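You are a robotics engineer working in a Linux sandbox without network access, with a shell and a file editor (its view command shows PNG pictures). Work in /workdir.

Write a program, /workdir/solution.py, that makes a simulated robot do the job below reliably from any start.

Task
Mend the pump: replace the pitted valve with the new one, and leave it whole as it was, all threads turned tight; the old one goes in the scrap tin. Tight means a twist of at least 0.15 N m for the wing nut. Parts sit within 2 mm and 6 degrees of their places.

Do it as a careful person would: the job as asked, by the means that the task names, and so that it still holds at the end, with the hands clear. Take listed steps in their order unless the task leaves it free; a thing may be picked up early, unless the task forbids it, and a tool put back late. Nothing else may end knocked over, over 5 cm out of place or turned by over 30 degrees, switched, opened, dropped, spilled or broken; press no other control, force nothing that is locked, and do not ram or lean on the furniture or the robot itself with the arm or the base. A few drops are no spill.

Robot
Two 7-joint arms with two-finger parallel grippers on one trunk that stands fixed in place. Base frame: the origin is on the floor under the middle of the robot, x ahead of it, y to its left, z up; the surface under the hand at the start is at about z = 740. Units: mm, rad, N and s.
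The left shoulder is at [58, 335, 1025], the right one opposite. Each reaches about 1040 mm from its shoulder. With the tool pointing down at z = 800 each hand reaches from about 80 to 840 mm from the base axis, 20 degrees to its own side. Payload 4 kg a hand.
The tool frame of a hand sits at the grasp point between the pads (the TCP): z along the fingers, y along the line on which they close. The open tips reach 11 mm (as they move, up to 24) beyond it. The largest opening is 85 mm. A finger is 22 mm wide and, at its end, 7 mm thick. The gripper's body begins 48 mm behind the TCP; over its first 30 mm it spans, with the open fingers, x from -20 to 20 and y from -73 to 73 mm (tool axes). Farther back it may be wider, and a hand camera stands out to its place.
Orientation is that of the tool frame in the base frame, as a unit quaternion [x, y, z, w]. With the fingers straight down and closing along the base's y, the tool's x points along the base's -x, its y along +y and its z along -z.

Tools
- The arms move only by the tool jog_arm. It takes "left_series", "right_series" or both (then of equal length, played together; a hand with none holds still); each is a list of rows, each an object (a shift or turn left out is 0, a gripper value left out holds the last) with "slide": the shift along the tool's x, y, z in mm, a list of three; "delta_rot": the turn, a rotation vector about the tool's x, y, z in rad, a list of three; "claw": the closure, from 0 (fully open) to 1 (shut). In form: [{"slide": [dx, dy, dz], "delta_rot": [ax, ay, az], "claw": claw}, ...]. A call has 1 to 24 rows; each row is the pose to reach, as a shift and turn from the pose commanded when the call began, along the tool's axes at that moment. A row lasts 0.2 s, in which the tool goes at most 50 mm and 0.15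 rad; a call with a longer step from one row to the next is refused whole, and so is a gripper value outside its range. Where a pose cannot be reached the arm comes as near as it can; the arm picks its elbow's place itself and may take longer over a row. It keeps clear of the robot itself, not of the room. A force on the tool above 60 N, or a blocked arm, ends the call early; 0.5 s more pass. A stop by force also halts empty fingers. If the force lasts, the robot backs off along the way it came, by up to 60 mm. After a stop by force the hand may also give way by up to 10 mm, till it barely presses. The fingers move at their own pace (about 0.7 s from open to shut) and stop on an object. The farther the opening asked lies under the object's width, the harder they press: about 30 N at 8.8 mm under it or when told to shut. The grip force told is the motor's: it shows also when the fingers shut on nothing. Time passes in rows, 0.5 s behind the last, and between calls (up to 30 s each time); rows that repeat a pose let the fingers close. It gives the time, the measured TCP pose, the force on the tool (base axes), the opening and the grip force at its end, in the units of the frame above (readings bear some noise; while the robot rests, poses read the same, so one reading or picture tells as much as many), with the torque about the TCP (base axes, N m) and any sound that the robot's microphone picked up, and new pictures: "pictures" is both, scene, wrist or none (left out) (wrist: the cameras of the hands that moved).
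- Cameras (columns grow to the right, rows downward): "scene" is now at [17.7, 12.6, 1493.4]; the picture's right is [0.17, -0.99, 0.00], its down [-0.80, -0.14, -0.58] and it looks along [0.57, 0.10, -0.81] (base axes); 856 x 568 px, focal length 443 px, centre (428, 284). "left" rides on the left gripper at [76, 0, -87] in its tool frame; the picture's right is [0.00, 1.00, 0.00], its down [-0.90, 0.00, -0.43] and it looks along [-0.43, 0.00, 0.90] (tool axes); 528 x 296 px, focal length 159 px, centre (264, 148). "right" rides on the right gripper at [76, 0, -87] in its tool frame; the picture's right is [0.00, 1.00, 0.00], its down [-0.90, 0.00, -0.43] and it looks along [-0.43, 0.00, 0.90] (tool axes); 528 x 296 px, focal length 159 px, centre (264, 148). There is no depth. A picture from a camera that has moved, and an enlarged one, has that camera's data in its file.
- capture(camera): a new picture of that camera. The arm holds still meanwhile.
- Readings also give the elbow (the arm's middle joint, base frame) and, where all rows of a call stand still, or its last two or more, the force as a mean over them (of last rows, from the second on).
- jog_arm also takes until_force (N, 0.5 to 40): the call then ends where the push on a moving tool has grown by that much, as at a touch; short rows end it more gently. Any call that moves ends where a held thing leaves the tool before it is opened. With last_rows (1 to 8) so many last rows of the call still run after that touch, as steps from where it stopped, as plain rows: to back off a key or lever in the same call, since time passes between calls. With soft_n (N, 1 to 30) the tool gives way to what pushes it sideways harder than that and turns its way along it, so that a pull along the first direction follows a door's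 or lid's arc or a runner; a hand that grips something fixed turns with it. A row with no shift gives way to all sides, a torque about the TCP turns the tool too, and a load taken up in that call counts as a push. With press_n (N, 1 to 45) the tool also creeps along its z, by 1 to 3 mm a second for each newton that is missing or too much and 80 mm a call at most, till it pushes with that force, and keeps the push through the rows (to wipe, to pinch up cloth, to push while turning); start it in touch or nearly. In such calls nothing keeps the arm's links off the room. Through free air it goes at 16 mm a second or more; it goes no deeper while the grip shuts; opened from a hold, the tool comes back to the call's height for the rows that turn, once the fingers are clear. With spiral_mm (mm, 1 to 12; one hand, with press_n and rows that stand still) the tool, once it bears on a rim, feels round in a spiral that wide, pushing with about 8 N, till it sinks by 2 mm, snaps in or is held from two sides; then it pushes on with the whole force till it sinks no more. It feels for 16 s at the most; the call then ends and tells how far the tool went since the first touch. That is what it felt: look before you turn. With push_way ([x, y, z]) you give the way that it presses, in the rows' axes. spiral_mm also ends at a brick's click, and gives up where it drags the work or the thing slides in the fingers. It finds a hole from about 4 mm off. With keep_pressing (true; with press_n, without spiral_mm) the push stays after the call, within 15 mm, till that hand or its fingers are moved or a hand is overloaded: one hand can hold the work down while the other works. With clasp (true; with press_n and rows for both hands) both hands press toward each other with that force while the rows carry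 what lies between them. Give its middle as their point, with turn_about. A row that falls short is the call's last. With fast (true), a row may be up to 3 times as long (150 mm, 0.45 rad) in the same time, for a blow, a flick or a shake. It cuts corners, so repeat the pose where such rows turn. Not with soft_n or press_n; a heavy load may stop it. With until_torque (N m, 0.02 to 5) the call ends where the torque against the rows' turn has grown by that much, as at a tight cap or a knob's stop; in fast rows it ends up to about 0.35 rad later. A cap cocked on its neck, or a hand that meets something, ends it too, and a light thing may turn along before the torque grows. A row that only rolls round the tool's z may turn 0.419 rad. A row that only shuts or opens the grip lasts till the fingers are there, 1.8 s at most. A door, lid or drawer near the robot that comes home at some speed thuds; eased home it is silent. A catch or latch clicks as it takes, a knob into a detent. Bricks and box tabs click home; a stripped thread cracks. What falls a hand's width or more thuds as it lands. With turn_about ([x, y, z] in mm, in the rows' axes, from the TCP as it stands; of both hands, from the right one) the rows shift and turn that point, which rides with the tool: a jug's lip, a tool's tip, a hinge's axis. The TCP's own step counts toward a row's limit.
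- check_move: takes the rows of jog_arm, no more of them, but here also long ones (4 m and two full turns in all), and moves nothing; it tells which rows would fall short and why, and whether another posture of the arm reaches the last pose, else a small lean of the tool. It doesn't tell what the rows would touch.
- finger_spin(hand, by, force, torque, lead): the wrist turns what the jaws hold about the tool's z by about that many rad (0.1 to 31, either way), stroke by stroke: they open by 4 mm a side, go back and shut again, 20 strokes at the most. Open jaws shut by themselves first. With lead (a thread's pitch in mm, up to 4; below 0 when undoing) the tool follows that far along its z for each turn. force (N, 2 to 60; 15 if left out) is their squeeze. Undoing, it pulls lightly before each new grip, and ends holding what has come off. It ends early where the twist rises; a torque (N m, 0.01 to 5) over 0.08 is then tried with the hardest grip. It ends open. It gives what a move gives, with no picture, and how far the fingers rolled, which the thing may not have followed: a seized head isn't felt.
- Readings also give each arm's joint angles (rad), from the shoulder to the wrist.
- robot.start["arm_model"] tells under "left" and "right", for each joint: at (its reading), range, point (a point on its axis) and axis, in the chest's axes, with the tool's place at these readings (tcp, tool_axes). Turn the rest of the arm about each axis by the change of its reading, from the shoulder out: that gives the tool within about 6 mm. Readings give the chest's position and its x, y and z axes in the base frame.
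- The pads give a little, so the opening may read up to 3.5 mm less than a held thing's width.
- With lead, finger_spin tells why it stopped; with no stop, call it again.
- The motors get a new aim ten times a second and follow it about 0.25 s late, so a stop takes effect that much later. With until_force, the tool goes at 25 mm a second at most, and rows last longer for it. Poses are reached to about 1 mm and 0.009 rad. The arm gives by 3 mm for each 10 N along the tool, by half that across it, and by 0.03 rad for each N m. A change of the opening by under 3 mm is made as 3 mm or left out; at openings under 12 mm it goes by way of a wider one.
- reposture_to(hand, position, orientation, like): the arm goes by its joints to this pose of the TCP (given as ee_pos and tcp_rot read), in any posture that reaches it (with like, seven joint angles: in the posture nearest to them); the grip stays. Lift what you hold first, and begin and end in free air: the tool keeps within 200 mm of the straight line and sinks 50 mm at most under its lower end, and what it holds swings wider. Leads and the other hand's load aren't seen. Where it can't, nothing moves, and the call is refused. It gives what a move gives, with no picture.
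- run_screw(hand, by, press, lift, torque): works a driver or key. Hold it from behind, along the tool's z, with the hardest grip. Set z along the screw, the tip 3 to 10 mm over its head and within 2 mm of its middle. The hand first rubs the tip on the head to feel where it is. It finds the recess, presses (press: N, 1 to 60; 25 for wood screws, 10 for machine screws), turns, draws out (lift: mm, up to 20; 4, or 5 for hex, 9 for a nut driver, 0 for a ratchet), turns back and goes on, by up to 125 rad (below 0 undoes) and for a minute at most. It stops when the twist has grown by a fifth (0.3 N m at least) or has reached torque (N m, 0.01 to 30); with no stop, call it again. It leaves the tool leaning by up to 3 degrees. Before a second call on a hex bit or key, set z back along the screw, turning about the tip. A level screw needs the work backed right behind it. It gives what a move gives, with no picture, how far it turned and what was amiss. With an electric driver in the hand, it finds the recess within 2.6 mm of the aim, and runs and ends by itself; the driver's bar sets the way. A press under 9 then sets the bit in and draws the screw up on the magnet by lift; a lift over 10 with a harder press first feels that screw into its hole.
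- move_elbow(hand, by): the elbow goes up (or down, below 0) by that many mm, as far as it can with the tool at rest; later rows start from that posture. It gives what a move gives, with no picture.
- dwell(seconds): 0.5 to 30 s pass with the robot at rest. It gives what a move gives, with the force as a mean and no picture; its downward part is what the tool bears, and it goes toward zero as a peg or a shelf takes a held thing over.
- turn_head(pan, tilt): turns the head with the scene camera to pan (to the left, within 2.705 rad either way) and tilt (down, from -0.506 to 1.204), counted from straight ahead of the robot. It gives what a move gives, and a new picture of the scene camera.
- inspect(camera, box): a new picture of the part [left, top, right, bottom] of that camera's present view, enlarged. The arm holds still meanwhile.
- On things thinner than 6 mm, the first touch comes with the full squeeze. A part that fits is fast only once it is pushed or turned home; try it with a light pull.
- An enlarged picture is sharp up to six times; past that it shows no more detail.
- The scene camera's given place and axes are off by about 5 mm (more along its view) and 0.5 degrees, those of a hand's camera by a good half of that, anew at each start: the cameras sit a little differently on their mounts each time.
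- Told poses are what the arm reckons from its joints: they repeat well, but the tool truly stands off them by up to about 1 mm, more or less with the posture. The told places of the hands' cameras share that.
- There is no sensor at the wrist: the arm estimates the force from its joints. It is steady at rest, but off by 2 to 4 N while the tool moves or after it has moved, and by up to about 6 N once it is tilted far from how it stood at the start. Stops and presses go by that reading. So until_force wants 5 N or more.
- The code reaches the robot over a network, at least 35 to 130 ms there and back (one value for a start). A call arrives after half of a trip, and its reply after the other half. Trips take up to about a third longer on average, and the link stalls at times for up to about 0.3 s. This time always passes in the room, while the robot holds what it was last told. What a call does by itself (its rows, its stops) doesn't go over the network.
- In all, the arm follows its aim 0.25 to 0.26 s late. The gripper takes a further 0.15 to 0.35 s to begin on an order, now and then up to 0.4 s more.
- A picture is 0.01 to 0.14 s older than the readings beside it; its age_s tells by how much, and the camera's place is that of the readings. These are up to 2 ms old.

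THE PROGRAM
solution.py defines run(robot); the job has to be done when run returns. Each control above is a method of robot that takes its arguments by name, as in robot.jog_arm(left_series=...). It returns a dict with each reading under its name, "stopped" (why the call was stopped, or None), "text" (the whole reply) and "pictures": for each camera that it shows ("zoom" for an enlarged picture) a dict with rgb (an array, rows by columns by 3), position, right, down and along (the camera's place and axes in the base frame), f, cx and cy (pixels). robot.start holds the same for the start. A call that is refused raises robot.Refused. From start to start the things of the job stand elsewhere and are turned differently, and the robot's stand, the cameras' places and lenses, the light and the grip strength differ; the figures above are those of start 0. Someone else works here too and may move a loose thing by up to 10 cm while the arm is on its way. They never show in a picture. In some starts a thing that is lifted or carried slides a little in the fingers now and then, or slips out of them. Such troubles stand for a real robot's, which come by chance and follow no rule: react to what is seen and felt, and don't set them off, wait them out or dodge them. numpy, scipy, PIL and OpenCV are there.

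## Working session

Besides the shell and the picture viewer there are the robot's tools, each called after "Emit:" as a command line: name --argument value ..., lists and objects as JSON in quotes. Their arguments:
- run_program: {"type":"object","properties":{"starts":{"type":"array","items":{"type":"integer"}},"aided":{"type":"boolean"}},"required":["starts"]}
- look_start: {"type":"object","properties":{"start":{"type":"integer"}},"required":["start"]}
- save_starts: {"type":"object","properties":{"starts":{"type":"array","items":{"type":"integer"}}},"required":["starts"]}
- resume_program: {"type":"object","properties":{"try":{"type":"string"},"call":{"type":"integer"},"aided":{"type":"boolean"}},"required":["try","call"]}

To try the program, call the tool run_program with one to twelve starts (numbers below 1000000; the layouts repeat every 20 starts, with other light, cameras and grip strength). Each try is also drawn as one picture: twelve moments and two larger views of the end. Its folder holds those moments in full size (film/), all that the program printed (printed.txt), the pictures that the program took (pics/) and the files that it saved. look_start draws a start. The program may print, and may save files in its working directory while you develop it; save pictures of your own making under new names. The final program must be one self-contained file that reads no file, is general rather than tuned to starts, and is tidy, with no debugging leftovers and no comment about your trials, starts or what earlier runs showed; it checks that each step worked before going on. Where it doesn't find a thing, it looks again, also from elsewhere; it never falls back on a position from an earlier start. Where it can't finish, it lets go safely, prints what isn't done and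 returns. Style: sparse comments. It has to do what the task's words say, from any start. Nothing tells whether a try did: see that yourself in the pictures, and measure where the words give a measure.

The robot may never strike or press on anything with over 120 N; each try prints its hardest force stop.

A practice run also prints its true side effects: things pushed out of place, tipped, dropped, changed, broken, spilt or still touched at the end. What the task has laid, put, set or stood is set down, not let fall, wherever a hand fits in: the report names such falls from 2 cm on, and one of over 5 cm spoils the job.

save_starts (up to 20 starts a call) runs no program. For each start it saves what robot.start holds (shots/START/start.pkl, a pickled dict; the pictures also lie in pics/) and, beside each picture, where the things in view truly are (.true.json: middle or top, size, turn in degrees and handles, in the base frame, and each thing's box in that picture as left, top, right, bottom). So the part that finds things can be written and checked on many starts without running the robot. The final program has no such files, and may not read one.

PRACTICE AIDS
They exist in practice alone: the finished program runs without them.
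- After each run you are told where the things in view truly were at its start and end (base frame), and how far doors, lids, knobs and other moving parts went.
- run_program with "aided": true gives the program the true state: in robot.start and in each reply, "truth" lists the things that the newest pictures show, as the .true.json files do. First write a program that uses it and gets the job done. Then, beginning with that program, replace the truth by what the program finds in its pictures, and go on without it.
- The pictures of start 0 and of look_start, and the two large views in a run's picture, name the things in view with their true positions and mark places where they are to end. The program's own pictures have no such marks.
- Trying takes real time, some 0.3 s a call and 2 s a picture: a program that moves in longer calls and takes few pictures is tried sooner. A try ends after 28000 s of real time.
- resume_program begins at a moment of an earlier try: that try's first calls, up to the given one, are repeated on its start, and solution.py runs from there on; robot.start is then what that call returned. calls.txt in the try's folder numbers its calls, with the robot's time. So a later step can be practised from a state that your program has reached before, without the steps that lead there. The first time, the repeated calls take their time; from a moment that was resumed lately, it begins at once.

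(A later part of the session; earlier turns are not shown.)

```bash
cd /workdir; ls -la . dev old/v1; cat dev/b.sh
```

```text
.:
total 108
drwxr-xr-x  8 agent agent  4096 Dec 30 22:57 .
drwxr-xr-x 22 root  root   4096 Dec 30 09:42 ..
drwxr-xr-x  2 agent agent  4096 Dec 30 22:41 dev
drwxr-xr-x  3 agent agent  4096 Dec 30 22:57 old
drwxr-xr-x  2 agent agent  4096 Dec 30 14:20 pics
drwxr-xr-x 67 agent agent  4096 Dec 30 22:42 runs
drwxr-xr-x 42 agent agent  4096 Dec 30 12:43 shots
-rw-r--r--  1 agent agent 67270 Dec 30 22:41 solution.py
drwxr-xr-x  3 agent agent  4096 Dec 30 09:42 start0

dev:
total 196
drwxr-xr-x 2 agent agent  4096 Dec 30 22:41 .
drwxr-xr-x 8 agent agent  4096 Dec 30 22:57 ..
-rw-r--r-- 1 agent agent  6667 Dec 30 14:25 D.json
-rwxr-xr-x 1 agent agent   340 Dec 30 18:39 b.sh
-rw-r--r-- 1 agent agent  7461 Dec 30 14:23 ba.py
-rw-r--r-- 1 agent agent   442 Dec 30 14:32 dbg.py
-rw-r--r-- 1 agent agent  5876 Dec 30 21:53 dbg2.py
-rw-r--r-- 1 agent agent  1086 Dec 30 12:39 e1.py
-rw-r--r-- 1 agent agent  1093 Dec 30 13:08 e2.py
-rw-r--r-- 1 agent agent  2893 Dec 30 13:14 e3.py
-rw-r--r-- 1 agent agent  2632 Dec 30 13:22 e4.py
-rw-r--r-- 1 agent agent  1855 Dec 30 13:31 e5.py
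-rw-r--r-- 1 agent agent  2236 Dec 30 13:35 e6.py
-rw-r--r-- 1 agent agent  1547 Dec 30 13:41 e7.py
-rw-r--r-- 1 agent agent   823 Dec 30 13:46 e8.py
-rw-r--r-- 1 agent agent  1062 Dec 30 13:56 e9.py
-rw-r--r-- 1 agent agent  3460 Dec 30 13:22 lib0.py
-rw-r--r-- 1 agent agent  1234 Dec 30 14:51 m0.py
-rw-r--r-- 1 agent agent  1465 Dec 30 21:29 m1.py
-rw-r--r-- 1 agent agent  1243 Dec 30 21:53 p0_head.py
-rw-r--r-- 1 agent agent  4721 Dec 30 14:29 p1_shapes.py
-rw-r--r-- 1 agent agent  3285 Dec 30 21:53 p1b_models.py
-rw-r--r-- 1 agent agent  7279 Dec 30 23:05 p2_vision.py
-rw-r--r-- 1 agent agent  8393 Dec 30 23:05 p2b_things.py
-rw-r--r-- 1 agent agent 10174 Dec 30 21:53 p3_hand.py
-rw-r--r-- 1 agent agent 24736 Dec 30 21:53 p4_job.py
-rw-r--r-- 1 agent agent   868 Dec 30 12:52 tile.py
-rw-r--r-- 1 agent agent   413 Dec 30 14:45 v.py
-rw-r--r-- 1 agent agent   595 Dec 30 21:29 w.py
-rw-r--r-- 1 agent agent  2079 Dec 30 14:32 x1.py
-rw-r--r-- 1 agent agent  1052 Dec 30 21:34 x2.py
-rw-r--r-- 1 agent agent   249 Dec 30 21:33 x3.py
-rw-r--r-- 1 agent agent    95 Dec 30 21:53 x4.py
-rw-r--r-- 1 agent agent  3017 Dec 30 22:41 x5.py

old/v1:
total 192
drwxr-xr-x 2 agent agent  4096 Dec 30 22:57 .
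drwxr-xr-x 3 agent agent  4096 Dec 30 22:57 ..
-rw-r--r-- 1 agent agent  6667 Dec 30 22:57 D.json
-rwxr-xr-x 1 agent agent   340 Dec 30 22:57 b.sh
-rw-r--r-- 1 agent agent  7461 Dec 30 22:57 ba.py
-rw-r--r-- 1 agent agent   442 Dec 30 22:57 dbg.py
-rw-r--r-- 1 agent agent  5876 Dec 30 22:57 dbg2.py
-rw-r--r-- 1 agent agent  1086 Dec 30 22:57 e1.py
-rw-r--r-- 1 agent agent  1093 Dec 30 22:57 e2.py
-rw-r--r-- 1 agent agent  2893 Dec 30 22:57 e3.py
-rw-r--r-- 1 agent agent  2632 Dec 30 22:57 e4.py
-rw-r--r-- 1 agent agent  1855 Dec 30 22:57 e5.py
-rw-r--r-- 1 agent agent  2236 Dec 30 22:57 e6.py
-rw-r--r-- 1 agent agent  1547 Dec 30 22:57 e7.py
-rw-r--r-- 1 agent agent   823 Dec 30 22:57 e8.py
-rw-r--r-- 1 agent agent  1062 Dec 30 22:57 e9.py
-rw-r--r-- 1 agent agent  3460 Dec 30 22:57 lib0.py
-rw-r--r-- 1 agent agent  1234 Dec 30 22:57 m0.py
-rw-r--r-- 1 agent agent  1465 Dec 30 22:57 m1.py
-rw-r--r-- 1 agent agent  1243 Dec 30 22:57 p0_head.py
-rw-r--r-- 1 agent agent  4721 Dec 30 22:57 p1_shapes.py
-rw-r--r-- 1 agent agent  3285 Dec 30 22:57 p1b_models.py
-rw-r--r-- 1 agent agent  7214 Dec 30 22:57 p2_vision.py
-rw-r--r-- 1 agent agent  7004 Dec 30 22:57 p2b_things.py
-rw-r--r-- 1 agent agent 10174 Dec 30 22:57 p3_hand.py
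-rw-r--r-- 1 agent agent 24736 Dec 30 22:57 p4_job.py
-rw-r--r-- 1 agent agent   868 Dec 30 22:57 tile.py
-rw-r--r-- 1 agent agent   413 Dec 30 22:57 v.py
-rw-r--r-- 1 agent agent   595 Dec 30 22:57 w.py
-rw-r--r-- 1 agent agent  2079 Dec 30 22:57 x1.py
-rw-r--r-- 1 agent agent  1052 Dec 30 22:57 x2.py
-rw-r--r-- 1 agent agent   249 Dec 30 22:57 x3.py
-rw-r--r-- 1 agent agent    95 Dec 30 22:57 x4.py
-rw-r--r-- 1 agent agent  3017 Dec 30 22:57 x5.py
#!/bin/bash
cd /workdir/dev
cat p0_head.py p1_shapes.py p1b_models.py p2_vision.py p2b_things.py p3_hand.py p4_job.py > ../solution.py
if [ "$1" != final ]; then cat dbg2.py $1 >> ../solution.py; fi
python3 -m pyflakes ../solution.py 2>/dev/null; python3 -c "import ast;ast.parse(open('/workdir/solution.py').read())"; wc -l ../solution.py
```

```bash
cd /workdir/dev; cat p0_head.py p1_shapes.py p1b_models.py
```

```text
"""Mend the feed pump: take it apart, swap the pitted valve for the new one and rebuild it."""
from collections import namedtuple

import cv2
import numpy as np
from scipy.spatial.transform import Rotation

PI = np.pi
UP = np.array([0.0, 0.0, 1.0])


# ---------------------------------------------------------------- poses (4 x 4, mm)

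def pose(at=(0, 0, 0), turn=(0, 0, 0)):
    M = np.eye(4)
    M[:3, :3] = Rotation.from_rotvec(np.array(turn, float)).as_matrix()
    M[:3, 3] = at
    return M


def shift(x=0.0, y=0.0, z=0.0):
    return pose((x, y, z))


def spin(angle):
    return pose(turn=(0, 0, angle))


def pitch(angle):
    return pose(turn=(0, angle, 0))


def inv(M):
    return np.linalg.inv(M)


def apply(M, points):
    return np.asarray(points, float) @ M[:3, :3].T + M[:3, 3]


def rotvec(M):
    return Rotation.from_matrix(M[:3, :3]).as_rotvec()


def unit(v):
    return v / (np.linalg.norm(v, axis=-1, keepdims=True) + 1e-9)


def wrap(angle, period=2 * PI):
    return (angle + period / 2) % period - period / 2


def heading(v):
    return np.arctan2(v[1], v[0])


def tilt(M):
    return np.arccos(np.clip(M[2, 2], -1, 1))


def gap(a, b):
    return float(np.linalg.norm(np.asarray(a)[:2] - np.asarray(b)[:2]))


# ---------------------------------------------------------------- shapes

def segment(a, b, step):
    a, b = np.array(a, float), np.array(b, float)
    n = max(1, int(round(np.linalg.norm(b - a) / step)))
    return np.hstack([a + np.outer((np.arange(n) + 0.5) / n, b - a), np.tile(unit(b - a), (n, 1))])


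def circle(r, z, step, x=0.0):
    a = np.linspace(0, 2 * PI, max(12, int(2 * PI * r / step)), endpoint=False)
    c, s = np.cos(a), np.sin(a)
    return np.column_stack([x + r * c, r * s, z + 0 * a, -s, c, 0 * a])


class Lathe:
    """Solid of revolution, from (radius, height) profiles of its outside and its hollow."""

    def __init__(self, outer, hollow=None, rings=None):
        self.outer = np.array(outer, float)
        self.hollow = np.array(hollow, float) if hollow else None
        self.rings = list(outer) + list(hollow or []) if rings is None else rings
        r, z = self.outer[:, 0].max(), self.outer[:, 1]
        self.low, self.high = np.array([-r, -r, z[0]]), np.array([r, r, z[-1]])

    def edges(self, eye, step):
        out = [circle(r, z, step) for r, z in self.rings]
        grazing = []
        for (r0, z0), (r1, z1) in zip(self.outer, self.outer[1:]):
            if z1 - z0 > 1.2:
                c = (r0 + (r1 - r0) / (z1 - z0) * (eye[2] - z0)) / max(np.hypot(*eye[:2]), 1e-6)
                a = np.arccos(np.clip(c, -1, 1))
                if grazing and (r0, z0) not in self.rings:
                    grazing += [(r0, b, z0) for b in np.linspace(grazing[-1][1], a, 6)[1:-1]]
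                grazing += [(r0, a, z0), (r1, a, z1)]
        for side in (-1, 1):
            line = [(r * np.cos(heading(eye) + side * a), r * np.sin(heading(eye) + side * a), z) for r, a, z in grazing]
            out += [segment(p, q, step) for p, q, g, h in zip(line, line[1:], grazing, grazing[1:])
                    if p != q and 0 < g[1] + h[1] < 2 * PI]
        return np.vstack(out) if out else np.zeros((0, 6))

    def holds(self, P, grow):
        solid = r < np.interp(P[:, 2], self.outer[:, 1], self.outer[:, 0]) + grow
        if self.hollow is not None:
            solid &= r > np.interp(P[:, 2], self.hollow[:, 1], self.hollow[:, 0], left=-9) - grow
        return solid


class Prism:
    """Convex polygon (counter-clockwise) drawn out along z, with round holes along its x axis."""

    def __init__(self, corners, z0, z1, holes=(), upright_edges=True):
        self.corners = np.array(corners, float)
        self.next = np.roll(self.corners, -1, axis=0)
        self.holes, self.upright_edges = holes, upright_edges
        self.normals = unit((self.next - self.corners) @ [[0, -1], [1, 0]])
        self.reach = (self.normals * self.corners).sum(1)
        self.low, self.high = np.append(self.corners.min(0), z0), np.append(self.corners.max(0), z1)

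    def edges(self, eye, step):
        levels = self.low[2], self.high[2]
        out = [segment((*a, z), (*b, z), step) for a, b in zip(self.corners, self.next) for z in levels]
        if self.upright_edges:
            out += [segment((*a, levels[0]), (*a, levels[1]), step) for a in self.corners]
        out += [circle(r, z, step, x) for x, r in self.holes for z in levels]
        return np.vstack(out)

    def holds(self, P, grow):
        solid = (P[:, :2] @ self.normals.T < self.reach + grow).all(1)
        for x, r in self.holes:
            solid &= np.hypot(P[:, 0] - x, P[:, 1]) > r - grow
        return solid


def box(x0, x1, y0, y1, z0, z1):
    return Prism([(x0, y0), (x1, y0), (x1, y1), (x0, y1)], z0, z1)


def rounded(x, y, r):
    return [(sx * (x - r) + r * np.cos(a), sy * (y - r) + r * np.sin(a))
            for k, (sx, sy) in enumerate([(1, 1), (-1, 1), (-1, -1), (1, -1)])
            for a in np.linspace(k * PI / 2, (k + 1) * PI / 2, 4)]


def placed(body, M):
    """A body is a list of (shape, pose)."""
    return [(shape, M @ L) for shape, L in body]


def hidden(points, eye, body, grow):
    """Which points the body hides from the eye."""
    out = np.zeros(len(points), bool)
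    for shape, M in body:
        P, E = apply(inv(M), points), apply(inv(M), eye)
        ray = unit(E - P) + 1e-9
        t0, t1 = (shape.low - grow - P) / ray, (shape.high + grow - P) / ray
        enter = np.maximum(np.minimum(t0, t1).max(1), 0.3)
        leave = np.minimum(np.maximum(t0, t1).min(1), np.linalg.norm(E - P, axis=1))
        k = np.flatnonzero((enter < leave) & ~out)
        if len(k):
            t = enter[k, None] + (leave - enter)[k, None] * np.linspace(0.01, 0.99, 16) ** 1.5
            Q = P[k, None] + t[..., None] * ray[k, None]
            out[k] = shape.holds(Q.reshape(-1, 3), grow).reshape(len(k), -1).any(1)
    return out


# ---------------------------------------------------------------- the things, each with its origin under its middle

HERE = np.eye(4)
ON_EDGE = pose(turn=(PI / 2, 0, 0))
STUDS = (40, -40)

WING = Prism([(7.9, 0.3), (15.9, 11.5), (17, 18.3), (12.5, 19.9), (6.1, 9.7)], -2, 2)
NUT = [(Lathe([(8, 0.5), (8, 9.5), (7.5, 10)], [(4.3, 0), (4.3, 9.2), (5.1, 10)]), HERE),
       (WING, ON_EDGE), (WING, spin(PI) @ ON_EDGE)]
BAR = [(Prism(rounded(53, 11, 7.8), 0.7, 9.3, [(-40, 4.3), (0, 5.3), (40, 4.3)], False), HERE)]
VESSEL = [(Lathe([(20, 0.4), (20, 7.6), (19.6, 8)], rings=[(20, 0.4), (19.8, 7.8)]), HERE),
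          (Lathe([(18, 8), (18, 30), (17.5, 35), (16, 40), (13.6, 44.5), (10.4, 47), (4.5, 48.3)],
                 rings=[(18, 8), (18, 30)]), HERE),
          (Lathe([(4.5, 48.3), (4.5, 54.2), (3.7, 55)]), HERE)]
VALVE = [(Lathe([(6.4, 0), (7.9, 1.5), (7.9, 13)]), HERE),
         (Lathe([(12.3, 13), (13, 13.7), (13, 17.1), (12.3, 17.9)]), HERE),
         (Lathe([(6, 17.9), (6, 35), (5, 36)]), HERE)]

PLATE = [(Prism(rounded(85, 70, 4), 0, 9.3, (), False), shift(30))]
BARREL = [(Lathe([(24.5, 10), (24.5, 61.6)], [(8.3, 42), (8.3, 54.8), (9.5, 56), (20.7, 56.01), (20.7, 61.7)],
                 [(24.5, 10), (24.5, 61.6), (8.3, 54.8), (9.5, 56), (20.7, 56.01), (20.7, 61.7)]), HERE)]
PIPES = [(Lathe([(13.9, 22), (13.9, 72)], rings=[(13.9, 72)]), shift(z=31) @ pitch(PI / 2)),
         (Lathe([(5.9, 24), (5.9, 35)], rings=[]), shift(z=26) @ pitch(-PI / 2))]
POST = [(Lathe([(10, 10), (10, 21)]), HERE), (Lathe([(6.9, 21), (6.9, 103.5)]), HERE),
        (Lathe([(4, 103.5), (4, 122.1), (3.1, 123)]), HERE)]
PUMP = PLATE + BARREL + PIPES + placed(POST, shift(y=STUDS[0])) + placed(POST, shift(y=STUDS[1]))
PISTON = [(Lathe([(17, 72), (17, 84), (7, 85), (7, 115)]), shift(z=31) @ pitch(PI / 2)),
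          (Lathe([(9, 35), (9, 47), (4, 48), (4, 56)]), shift(z=26) @ pitch(-PI / 2))]
TIN = [(Prism(rounded(50, 42.5, 10), 1, 21.5, (), False), HERE), (Prism(rounded(47, 39.5, 7), 21.5, 22, (), False), HERE)]


def fingertip(width):
    """How far the fingers reach beyond the TCP."""
    return np.sqrt(57.2 ** 2 - (width / 2 - 5.9) ** 2) - 33.4


def pads(width):
    y, z = width / 2, fingertip(width) - 3.1
    rubber = [(-10.9, z - 34.3), (10.9, z - 34.3), (10.9, z), (9, z + 2.2), (6, z + 3.1), (-6, z + 3.1), (-9, z + 2.2), (-10.9, z)]
    finger = [(Prism(rubber, -y - 1.55, -y, (), False), ON_EDGE), (box(-10.9, 10.9, y + 1.55, y + 6.65, z - 34.3, z), HERE)]
    return finger + placed(finger, spin(PI))


def knuckles(width):
    y, z = width / 2, fingertip(width)
    finger = [(box(-8, 8, y + 7.5, y + 15, z - 45, z - 8), HERE), (box(-13, 13, y + 2, y + 32, -70, z - 41), HERE)]
    return finger + placed(finger, spin(PI))



def gripper(width):
    """Boxes round the fingers, their links, the body, the wrist and the camera."""
    y = width / 2
    return [box(x0, x1, -y1, y1, z0, z1) for x0, x1, y1, z0, z1 in (
        (-11, 11, y + 13, -18, fingertip(width)), (-13, 13, y + 32, -40, -18), (-20, 20, 50 + 0.54 * y, -78, -40),
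        (-45, 45, 48, -350, -78), (45, 100, 22, -125, -80))]


def clearance(T, blocks, points):
    P = apply(inv(T), points)
    return min(np.linalg.norm(P - np.clip(P, block.low, block.high), axis=1).min() for block in blocks)
```

```bash
cd /workdir/dev; cat p2_vision.py p2b_things.py
```

```text
# ---------------------------------------------------------------- fitting shapes to pictures

FAINT = 0.9


def camera_of(picture):
    axes = np.column_stack([picture[k] for k in ('right', 'down', 'along')])
    return pose(picture['position'], Rotation.from_matrix(axes).as_rotvec())


class Shot:
    """A picture with its camera, and the bodies known to stand in the way."""

    def __init__(self, picture, camera, screens=()):
        self.rgb = np.ascontiguousarray(picture['rgb'])
        self.f, self.centre = picture['f'], np.array([picture['cx'], picture['cy']]) - 0.5
        self.camera, self.screens = camera, list(screens)
        self.size = np.array(self.rgb.shape[1::-1])
        self.lab = cv2.cvtColor(self.rgb.astype(np.float32) / 255, cv2.COLOR_RGB2Lab)
        r, g, b = np.log(cv2.GaussianBlur(self.rgb, (0, 0), 0.8) + np.float32(8)).transpose(2, 0, 1)
        light = np.exp((r + g + b) / 3)
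        self.hues = r - g, g - b, light * min(1.0, 150 / np.percentile(light, 90))
        self.fields = {}

    @property
    def eye(self):
        return self.camera[:3, 3]

    def project(self, points):
        P = apply(inv(self.camera), points)
        return self.centre + self.f * P[..., :2] / np.maximum(P[..., 2:], 1)

    def on_level(self, pixels, z):
        xy = (np.asarray(pixels, float) - self.centre) / self.f
        ray = np.concatenate([xy, np.ones_like(xy[..., :1])], -1) @ self.camera[:3, :3].T
        return self.eye + ray * (z - self.eye[2]) / ray[..., 2:]

    def sample(self, image, points):
        uv = self.project(points).astype(np.float32).reshape(-1, np.shape(points)[-2], 2)
        return cv2.remap(image.astype(np.float32), uv, None, cv2.INTER_LINEAR).reshape(np.shape(points)[:-1])

    def scale(self, point):
        """Pixels for each mm at this point."""
        return self.f / max(apply(inv(self.camera), point)[2], 1)

    def tensor(self, blur):
        """Colour gradient as (doubled-angle vector, energy)."""
        if blur not in self.fields:
            lab = cv2.GaussianBlur(self.lab, (0, 0), blur)
            gx, gy = (cv2.Sobel(lab, cv2.CV_32F, *d, scale=blur / 8) for d in ((1, 0), (0, 1)))
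            xx, yy, xy = (gx * gx).sum(2), (gy * gy).sum(2), (gx * gy).sum(2)
            self.fields[blur] = np.dstack([xx - yy, 2 * xy, xx + yy])
        return self.fields[blur]

    def busy(self):
        """From 0 on plain surfaces to 1 on edges."""
        energy = self.tensor(1.0)[..., 2]
        return energy / (energy + (3 * FAINT) ** 2)

    def outline(self, body, M, others=(), spacing=5.0):
        """Visible edge points of the body at M: in space, in the picture, and their normals there."""
        body = placed(body, M)
        step = spacing / self.scale(M[:3, 3])
        found = [(shape.edges(apply(inv(L), self.eye), step), L) for shape, L in body]
        P = np.vstack([apply(L, e[:, :3]) for e, L in found])
        T = np.vstack([e[:, 3:] @ L[:3, :3].T for e, L in found])
        uv = self.project(P)
        along = self.project(P + 0.1 * T) - uv
        keep = (uv > 3).all(1) & (uv < self.size - 4).all(1)
        keep &= np.linalg.norm(along, axis=1) > 0.03 * self.scale(M[:3, 3])
        keep[keep] = ~hidden(P[keep], self.eye, body, -0.15)
        keep[keep] = ~hidden(P[keep], self.eye, self.screens + list(others), 0.8)
        return P[keep], uv[keep], unit(along[keep]) @ [[0, 1], [-1, 0]]

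    def edges_near(self, uv, normals, span):
        """For each point, the offset along its normal to the likeliest edge, and that edge's clarity."""
        offsets = np.arange(-span - 1, span + 1.01, 0.5)
        at = (uv[:, None] + offsets[:, None] * normals[:, None]).astype(np.float32)
        t = cv2.remap(self.tensor(1.0), at[..., 0], at[..., 1], cv2.INTER_LINEAR)
        across = (t[..., :2] * doubled(normals)[:, None]).sum(2)
        height = np.sqrt(np.maximum(across + t[..., 2], 0) / 2)
        peak = (height[:, 1:-1] >= height[:, :-2]) & (height[:, 1:-1] > height[:, 2:])
        clarity = (across / (t[..., 2] + FAINT ** 2))[:, 1:-1]
        merit = peak * np.maximum(clarity, 0) * height[:, 1:-1] ** 0.3 * np.exp(-(offsets[1:-1] / span) ** 2)
        rows, k = np.arange(len(uv)), merit.argmax(1)
        a, b, c = (height[rows, k + i] for i in range(3))
        fine = np.clip(0.25 * (a - c) / np.minimum(a - 2 * b + c, -1e-6), -0.25, 0.25)
        return offsets[k + 1] + fine, np.maximum(clarity[rows, k], 0) * (merit[rows, k] > 0)


def doubled(normals):
    return np.column_stack([normals[:, 0] ** 2 - normals[:, 1] ** 2, 2 * normals[:, 0] * normals[:, 1]])


def agreement(body, M, shot, others=()):
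    """Share of the body's visible edges that the picture bears out."""
    _, uv, normals = shot.outline(body, M, others)
    if len(uv) < 15:
        return 0.0
    offset, clarity = shot.edges_near(uv, normals, 2.5)
    return float((clarity * np.exp(-(offset / 2) ** 2)).mean())


def refine(body, M, shot, frame, slack, others=(), spans=(8, 5, 3, 2)):
    """Draws the body onto the picture's edges. slack: its play along and about the frame's axes."""
    slack, x, back = np.maximum(np.array(slack, float), 1e-5), np.zeros(6), inv(frame)

    def moved(x):
        return frame @ pose(x[:3], x[3:]) @ back

    for span in spans:
        P, uv, normals = shot.outline(body, moved(x) @ M, others)
        if len(P) < 8:
            break
        offset, clarity = shot.edges_near(uv, normals, span)
        P = apply(inv(moved(x)), P)
        J = np.column_stack([((shot.project(apply(moved(x + d), P)) - uv) * normals).sum(1) / d.sum()
                             for d in np.diag([1e-2] * 3 + [1e-4] * 3)])
        change = np.zeros(6)
        for _ in range(4):
            w = 0.2 * clarity ** 2 / (1 + ((J @ change - offset) / (0.4 * span)) ** 2)
            change = np.linalg.solve(J.T * w @ J + np.diag(slack ** -2), J.T * w @ offset - x / slack ** 2)
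        x = x + change
    return moved(x) @ M


def search(body, guesses, shot, radius, others=(), keep=3, weight=1.0):
    """Slides each guessed pose over its level by up to radius; gives the best matches."""
    scale = shot.scale(guesses[0][:3, 3])
    cell = max(1, int(round(max(0.6, radius / 28) * scale)))
    t = shot.tensor(max(1.0, 0.6 * cell))
    field = cv2.resize(weight * t[..., :2] / (t[..., 2:] + (1.5 * FAINT) ** 2), None, fx=1 / cell, fy=1 / cell,
                       interpolation=cv2.INTER_AREA)
    n = int(radius * scale / cell) + 1
    field = np.pad(cv2.GaussianBlur(field, (0, 0), 0.7), ((n, n + 1), (n, n + 1), (0, 0)))
    windows = np.lib.stride_tricks.sliding_window_view(field, (2 * n + 1, 2 * n + 1), axis=(0, 1))
    found = []
    for M in guesses:
        P, uv, normals = shot.outline(body, M, others, spacing=3.0 * cell)
        if len(P) < 12:
            continue
        u, v = ((uv + 0.5) / cell).astype(int).T
        score = np.einsum('nc,ncij->ij', doubled(normals).astype(np.float32), windows[v, u]) / (len(P) + 10)
        dv, du = np.unravel_index(score.argmax(), score.shape)
        middle = P.mean(0)
        goal = shot.on_level(shot.project(middle) + cell * np.array([du - n, dv - n]), middle[2])
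        found.append((score.max(), pose(goal - middle) @ M))
    return [M for _, M in sorted(found, key=lambda f: -f[0])[:keep]]


# ---------------------------------------------------------------- finding things

# Tints are tests on log(red / green), log(green / blue) and brightness.
def brass(rg, gb, light):
    return gb > 0.6


def copper(rg, gb, light):
    return (rg > 0.25) & (gb > 0.28)


def teal(rg, gb, light):
    return rg < -0.2


def blue(rg, gb, light):
    return gb < -0.1


def black(rg, gb, light):
    return (light < 115) & (abs(rg) < 0.14) & (abs(gb) < 0.18)


def cloud(body):
    return np.vstack([apply(L, shape.edges(np.array(eye), 4.0)[:, :3])
                      for shape, L in body for eye in ((900, 0, 0), (0, 900, 0))])


def tipped(angles):
    return [pitch(np.radians(a)) @ spin(np.radians(b)) for a, b in angles]


def silhouette(shot, points, margin):
    mask = np.zeros(shot.rgb.shape[:2], np.uint8)
    hull = cv2.convexHull(shot.project(points).astype(np.int32))
    if margin:
        cv2.polylines(mask, [hull], True, 1, int(2 * margin * shot.scale(points[0])) + 2)
    return cv2.fillConvexPoly(mask, hull, 1) > 0


class Thing:
    """period: the turn after which it looks the same, 0 if round. lies: (tilt, roll) of the ways it lies toppled.
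    share: how much of it shows its tint. rise: how far it may stand off the level where it is sought."""

    def __init__(self, name, body, tint, period=0.0, lies=(), share=0.2, rise=8):
        self.name, self.body, self.tint = name, body, tint
        self.period, self.share, self.rise = period, share, rise
        self.rests, self.tumbles = [HERE] + tipped(lies), []
        self.points = self.focus = cloud(body)
        self.middle = np.array([0, 0, self.points[:, 2].max() / 2])
        self.size = np.linalg.norm(self.points - self.middle, axis=1).max()
        self.pose, self.seated = None, False

    @property
    def centre(self):
        return apply(self.pose, self.middle)

    def bottom(self, M):
        return apply(M, self.points)[:, 2].min()

    def resting(self, turn, floor):
        """The pose with this turn that stands on the given point."""
        return pose(floor - np.append(apply(turn, self.middle)[:2], self.bottom(turn))) @ turn

    def guesses(self, rest, shot, point, level):
        """Poses at all headings that rest on a level, on the line of sight through a point."""
        M = self.resting(rest, (0, 0, level))
        at = pose(shot.on_level(shot.project(point), apply(M, self.middle)[2]) * (1, 1, 0))
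        period = self.period if rest is HERE else 2 * PI
        return [at @ spin(a) @ M for a in np.arange(0, period + 1e-6, np.clip(5 / self.size, 0.12, 0.22))]

    def tinted(self, shot, mask):
        return self.tint(*(hue[mask] for hue in shot.hues)).sum() / max(mask.sum(), 1)

    def score(self, M, shot, others):
        P, _, _ = shot.outline(self.body, M, others)
        if len(P) < 15:
            return 0.0
        length = 5 * len(P) / shot.scale(M[:3, 3])
        support = min(self.tinted(shot, silhouette(shot, P, 0)) / self.share, length / (4 * self.size), 1)
        return agreement(self.body, M, shot, others) * support

    def fit(self, M, shot, others, slack):
        spans = [span for span in (12, 8, 5) if span < 4 * shot.scale(M[:3, 3])] + [4, 3, 2]
        M = refine(self.body, M, shot, pose(apply(M, self.middle)), slack, others, spans)
        return self.score(M, shot, others), M

    def follow(self, shot, radius, others, slack):
        """Best score and pose near the one that it had."""
        return best([self.fit(M, shot, others, slack)
                     for M in [self.pose] + search(self.body, [self.pose], shot, radius, others)])

    def emphasis(self, shot, point, others):
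        """Weights for a search: edges count near the tint, unless known things explain them."""
        reach = np.ones((int(5 * shot.scale(point)) | 1,) * 2)
        weight = 0.3 + 0.7 * cv2.dilate(self.tint(*shot.hues).astype(np.float32), reach)
        if others:
            for u, v in shot.outline(placed(others, pose(-point)), pose(point), spacing=3)[1]:
                cv2.circle(weight, (round(u), round(v)), 3, 0.2, -1)
        return weight[..., None] if self.share > 0.1 else 1.0

    def match(self, shot, point, radius, others, levels, any_way=False):
        """Best score and pose with its middle seen near a point. Unlikely poses score less."""
        weight = self.emphasis(shot, point, others)
        fits = [(0.0, HERE)]
        for k, rest in enumerate(self.rests + self.tumbles * any_way):
            sway = 0.2 if k else 0
            guesses = [M for level in levels for M in self.guesses(rest, shot, point, level)]
            for M in search(self.body, guesses, shot, radius, others, 3, weight):
                score, M = self.fit(M, shot, others, (8, 8, self.rise, sway, sway, 0.2))
                sunk = max(min(levels) - 5 - self.bottom(M), 0)
                if not k or tilt(M) > 0.12:
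                    fits.append((score - 0.04 * (k >= len(self.rests)) - 0.02 * sunk, M))
        return best(fits)

    def seeds(self, shot, interest, level):
        """Where its middle would be at each peak of a picture of interest, the highest first."""
        extent = self.size * shot.scale(shot.on_level(shot.size / 2, level))
        interest = cv2.GaussianBlur(interest.astype(np.float32), (0, 0), 0.4 * extent)
        v, u = np.nonzero((interest >= cv2.dilate(interest, np.ones((int(extent) | 1,) * 2))) & (interest > 0.02))
        order = np.argsort(-interest[v, u])
        return shot.on_level(np.column_stack([u, v])[order], level + self.middle[2])

    def sightings(self, shot, near, others, most=12):
        """Poses anywhere in the picture that the thing may have, the likeliest first."""
        tinted = cv2.dilate(self.tint(*shot.hues).astype(np.float32), np.ones((3, 3)))
        seeds = self.seeds(shot, tinted * shot.busy(), near[2])
        seeds = sorted(seeds[~hidden(seeds, shot.eye, shot.screens + others, 1.0)], key=lambda seed: gap(seed, near))
        found = [self.match(shot, seed, 0.7 * self.size, others, [near[2]]) for seed in seeds[:most]]

        def doubt(score, M):
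            P = apply(M, self.points)
            beside = silhouette(shot, P, 0.4 * self.size) & ~silhouette(shot, P, 0)
            return gap(M[:3, 3], near) / 2000 + 0.6 * self.tinted(shot, beside) - score

        return sorted((fit for fit in found if fit[0] > 0.3), key=lambda fit: doubt(*fit))


# The pads hold a part at a height along its axis, and their tips reach deeper by depth.
Grasp = namedtuple('Grasp', 'height depth width')


class Part(Thing):
    """seat: its pose in the pump. grasp, side: how it is taken when it stands and when it lies."""

    def __init__(self, name, body, tint, seat, grasp, side=None, period=0.0, lies=()):
        super().__init__(name, body, tint, period, lies)
        self.seat, self.seated, self.undone = seat, True, 0.0
        self.grasp, self.side = Grasp(*grasp), side and Grasp(*side)
        tilts = (20, 45, 70) if not side else (30, 60, 90, 120) if period else (30, 60, 90, 120, 150, 179)
        self.tumbles = tipped((a, b) for a in tilts for b in ((0, 45, 90, 135) if period else (0,)))

    @property
    def lying(self):
        return self.side is not None and tilt(self.pose) > 0.7


def best(fits):
    return max(fits, key=lambda fit: fit[0])


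CELL = 4


def free_floor(shot, middle):
    """Points of a grid on the board's level, and how far the bare board stretches round each."""
    x, y = np.mgrid[-260:261:CELL, -340:341:CELL]
    grid = np.dstack([x, y, 0 * x]) + middle
    rg, gb, light = (shot.sample(hue, grid) for hue in shot.hues)
    bare = (rg > -0.03) & (rg < 0.3) & (gb > 0.12) & (gb < 0.55) & (light > 80)
    if bare.any():
        bare &= (rg < np.median(rg[bare]) + 0.1) & (abs(gb - np.median(gb[bare]) - 0.03) < 0.17)
    bare &= shot.sample(shot.busy(), grid) < 0.6
    _, patches, stats, _ = cv2.connectedComponentsWithStats((~bare).astype(np.uint8))
    bare |= stats[patches, cv2.CC_STAT_AREA] < 4
    return grid, CELL * cv2.distanceTransform(np.pad(bare, 1).astype(np.uint8), cv2.DIST_L2, 5)[1:-1, 1:-1]


def room_for(points, room):
    """The least room under an outline that is laid on each point of the grid."""
    footprint = np.zeros((121, 121), np.uint8)
    cv2.fillConvexPoly(footprint, cv2.convexHull(np.round(points[:, 1::-1] / CELL + 60).astype(np.int32)), 1)
    return cv2.erode(room, footprint)
```

```bash
cd /workdir/dev; cat p3_hand.py
```

```text
# ---------------------------------------------------------------- the arms

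REACH = 730
WRIST = 309.5


class Trouble(Exception):
    """A step did not work out."""


def tool(at, yaw, lean=0.0):
    """Fingers down, turned by yaw; a lean above 0 lifts the camera and tips the wrist toward the yaw's heading."""
    return pose(at) @ spin(yaw) @ pitch(PI + lean)


def row(step, width=None):
    out = {'slide': step[:3, 3].tolist(), 'delta_rot': rotvec(step).tolist()}
    return out if width is None else {**out, 'claw': 1 - width / 85}


def around(middle, half):
    return middle + half * np.vstack([np.eye(3), -np.eye(3)])


def zoom(robot, name, camera, lens, points):
    """Enlarges the part of the camera's view that holds these points."""
    P = apply(inv(camera), points)
    size = np.array(lens['rgb'].shape[1::-1])
    uv = size / 2 + lens['f'] * P[:, :2] / np.maximum(P[:, 2:], 10)
    low, high = uv.min(0), uv.max(0)
    half = size / 2 * np.clip(((high - low) / size).max(), 1 / 6, 1)
    middle = np.clip((low + high) / 2, half, size - half)
    return robot.inspect(camera=name, box=[int(round(v)) for v in (*(middle - half), *(middle + half))])['pictures']['zoom']


class Hand:
    def __init__(self, robot, side):
        self.robot, self.side, self.sign = robot, side, 1 if side == 'left' else -1
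        self.shoulder = np.array(robot.start['chest position']) + (58, 335 * self.sign, 0)
        self.home = np.array([480.0, 470 * self.sign, 1000])
        self.mid_yaw, self.across = 2.65 * self.sign, PI / 2 * self.sign
        self.read(robot.start)
        self.aim = self.at
        self.lens = robot.start['pictures'][side]
        self.mount = inv(self.at) @ camera_of(self.lens)
        self.calibrated = False
        self.part = self.hold = self.grasp = None

    def read(self, reply):
        def value(name):
            return reply[f'{self.side}_{name}']
        self.at = pose(value('ee_pos'), Rotation.from_quat(value('tcp_rot')).as_rotvec())
        self.width, self.force, self.twist = value('gripper_width'), np.array(value('force')), value('moment')[2]
        self.joints, self.stopped = np.array(value('joint angles')), reply['stopped']

    @property
    def place(self):
        return self.aim[:3, 3].copy()

    @property
    def yaw(self):
        return self.wound(heading(self.aim[:3, 1]) - PI / 2)

    @property
    def lean(self):
        return np.arctan2(self.aim[2, 0], -self.aim[2, 2])

    def wound(self, yaw):
        """The same heading, counted within the wrist's range."""
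        return self.mid_yaw + wrap(yaw - self.mid_yaw)

    def can_turn_to(self, yaw):
        return -0.2 <= yaw * self.sign <= 5.4

    def stretch(self, T):
        """Spare reach at this tool pose."""
        return REACH - np.linalg.norm(apply(T, (0, 0, -WRIST)) - self.shoulder)

    def way_up(self, at, top):
        """Straight up from a point as far as the arm reaches, then on toward the shoulder."""
        out, span = (at - self.shoulder) * (1, 1, 0), gap(at, self.shoulder)
        ceiling = self.shoulder[2] - WRIST + np.sqrt(max(REACH ** 2 - span ** 2, 0))
        spare = np.sqrt(REACH ** 2 - (top + WRIST - self.shoulder[2]) ** 2) - span
        return [np.append(at[:2], max(at[2], min(top, ceiling))), np.append(at[:2], top) + unit(out) * min(spare, 0)]

    def play(self, rows, touching=False, **options):
        """Runs the rows. Their base, the commanded pose, is never told, so it is tracked here."""
        self.read(self.robot.jog_arm(**{self.side + '_series': rows}, **options))
        last = rows[-1]
        self.aim = self.aim @ pose(last.get('slide', (0, 0, 0)), last.get('delta_rot', (0, 0, 0)))
        off = inv(self.aim) @ self.at
        if self.stopped or (not touching and np.linalg.norm(off[:3, 3]) > 3):
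            self.aim = self.at
        elif not touching:
            trust = min(0.2 + np.linalg.norm(last.get('slide', 0)) / 400, 0.7)
            self.aim = self.aim @ pose(trust * off[:3, 3], 0.25 * rotvec(off))
        if self.part and self.width < 4:
            raise Trouble(f'the {self.drop().name} slipped out of the fingers')
        return not self.stopped

    def reposture(self, at, yaw):
        """Goes to a pose with the elbow up, where every joint has room."""
        out = heading(at - self.shoulder)
        like = [-self.sign * out, 0.4, 0, 1.5, 0, 1.25, float(np.clip(PI - self.sign * (yaw - out), -2.9, 2.9))]
        turn = Rotation.from_matrix(tool(at, yaw)[:3, :3]).as_quat()
        try:
            self.read(self.robot.reposture_to(hand=self.side, position=at.tolist(), orientation=turn.tolist(), like=like))
        except self.robot.Refused:
            return
        self.aim = self.at

    def lift_elbow(self):
        if abs(self.joints[2]) > 0.8:
            self.read(self.robot.move_elbow(hand=self.side, by=200))
            self.aim = self.at

    @property
    def cramped(self):
        return self.joints[1] < 0 or abs(self.joints[[0, 2, 4]]).max() > 2.2

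    def reaches(self, path):
        reply = self.robot.check_move(**{self.side + '_series': [row(inv(self.aim) @ T) for T in path]})
        return 'fall short' not in reply['text']

    def trace(self, path, width=None, **options):
        return all(self.play([row(inv(self.aim) @ T, width) for T in path[k:k + 22]], **options)
                   for k in range(0, len(path), 22))

    def go(self, at=None, yaw=None, lean=None, width=None, step=40, **options):
        start = np.array([*self.place, self.yaw, self.lean])
        end = np.array([*(start[:3] if at is None else at), start[3] if yaw is None else yaw,
                        start[4] if lean is None else lean])
        n = int(max(np.linalg.norm((end - start)[:3]) / step, np.hypot(*(end - start)[3:]) / 0.13)) + 1
        return self.trace([tool(s[:3], *s[3:]) for s in np.linspace(start, end, n + 1)[1:]], width, **options)

    def move(self, at=None, yaw=None, lean=None, width=None):
        """A move through free air."""
        if not self.go(at, yaw, lean, width) or (at is not None and np.linalg.norm(self.at[:3, 3] - at) > 8):
            raise Trouble(f'the {self.side} arm did not get through')

    def feel(self, at, enough=0.0, force=6, step=5):
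        """Goes toward a point till it meets something, and gives the way left. A stop counts once it repeats."""
        way = unit(at - self.place)
        left = (at - self.at[:3, 3]) @ way
        for _ in range(4):
            through = self.go(at, step=step, until_force=force, touching=True)
            before, left = left, (at - self.at[:3, 3]) @ way
            if through or left < enough or before - left < 1:
                break
        return left

    def roll(self, angle, step=0.4, **options):
        """Turns anticlockwise, seen from above, about the tool's own axis."""
        turns = np.linspace(0, angle, int(abs(angle) / step) + 2)[1:]
        return self.play([{'delta_rot': [0, 0, -a]} for a in turns], touching=True, **options)

    def swing(self, angle, point, **options):
        """Turns about the upright through a point."""
        turns = np.linspace(0, angle, int(abs(angle) / 0.14) + 2)[1:]
        return self.trace([pose(point) @ spin(a) @ pose(-point) @ self.aim for a in turns], touching=True, **options)

    def grip(self, width):
        self.play([{'claw': 1 - width / 85}], touching=True)

    def clasp(self, part, grasp):
        self.part, self.grasp, self.hold = part, grasp, inv(self.at) @ part.pose
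        self.hold[1, 3] -= apply(self.hold, part.middle)[1]
        part.pose, part.seated = None, False

    @property
    def righting(self):
        """The lean at which the held part is upright."""
        return np.arctan2(self.hold[0, 2], -self.hold[2, 2])

    def drop(self):
        """Notes that the part is no longer held."""
        part, self.part = self.part, None
        part.pose = self.at @ self.hold
        return part

    def look(self, points, past_part=True):
        picture = zoom(self.robot, self.side, self.at @ self.mount, self.lens, points)
        screens = pads(self.width) + knuckles(self.width)
        if self.part and past_part:
            screens += placed(self.part.body, self.hold)
        return Shot(picture, self.at @ self.mount, placed(screens, self.at))

    def calibrate(self):
        """Finds how the camera sits on its mount, from the open fingers."""
        body, others = pads(self.width), knuckles(self.width)
        shot = self.look(apply(self.at, [(11, y * (self.width / 2 + 14), z) for y in (-1, 1) for z in (-20, 20)]))
        shot.screens = []
        fits = [(0.0, HERE)]
        for M in search(body, [self.at @ shift(z=z) for z in (-5, 0, 5)], shot, 10, placed(others, self.at)):
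            M = refine(body, M, shot, shot.camera, (5, 5, 5, 0.005, 0.005, 0.005), placed(others, M), (10, 7, 5, 3, 2, 2))
            fits.append((agreement(body, M, shot, placed(others, M)), M))
        score, M = best(fits)
        if score > 0.55:
            self.mount, self.calibrated = inv(M) @ shot.camera, True

    def check_hold(self):
        """Finds how the part sits in the fingers now."""
        part, M = self.part, self.at @ self.hold
        shot = self.look(apply(M, part.points * 1.15), past_part=False)
        frame = self.at @ shift(*apply(self.hold, part.middle))

        def fit(M, tip):
            slack = (4, 0.4, 4, 0.004, tip, 0.1 if part.period else 0.004)
            M = refine(part.body, M, shot, frame, slack, spans=(12, 8, 5, 3, 2))
            return agreement(part.body, M, shot), M

        def moved(x, z, a):
            return frame @ shift(x, 0, z) @ pitch(a) @ inv(frame) @ M

        twists = (-0.3, -0.15, 0, 0.15, 0.3) if part.body is NUT else (0,)
        score, found = best([fit(moved(0, z, 0) @ spin(a), 0.003) for z in (0, 3) for a in twists])
        tipped = fit(found, 0.2)
        if score < 0.6:
            tipped = best([tipped] + [fit(moved(x, z, a), 0.2) for x in (-4, 0, 4) for z in (0, 6) for a in (-0.2, 0, 0.2)])
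        if tipped[0] > score + 0.04:
            score, found = tipped
        if score > 0.4:
            self.hold = inv(self.at) @ found
        return score > 0.4
```

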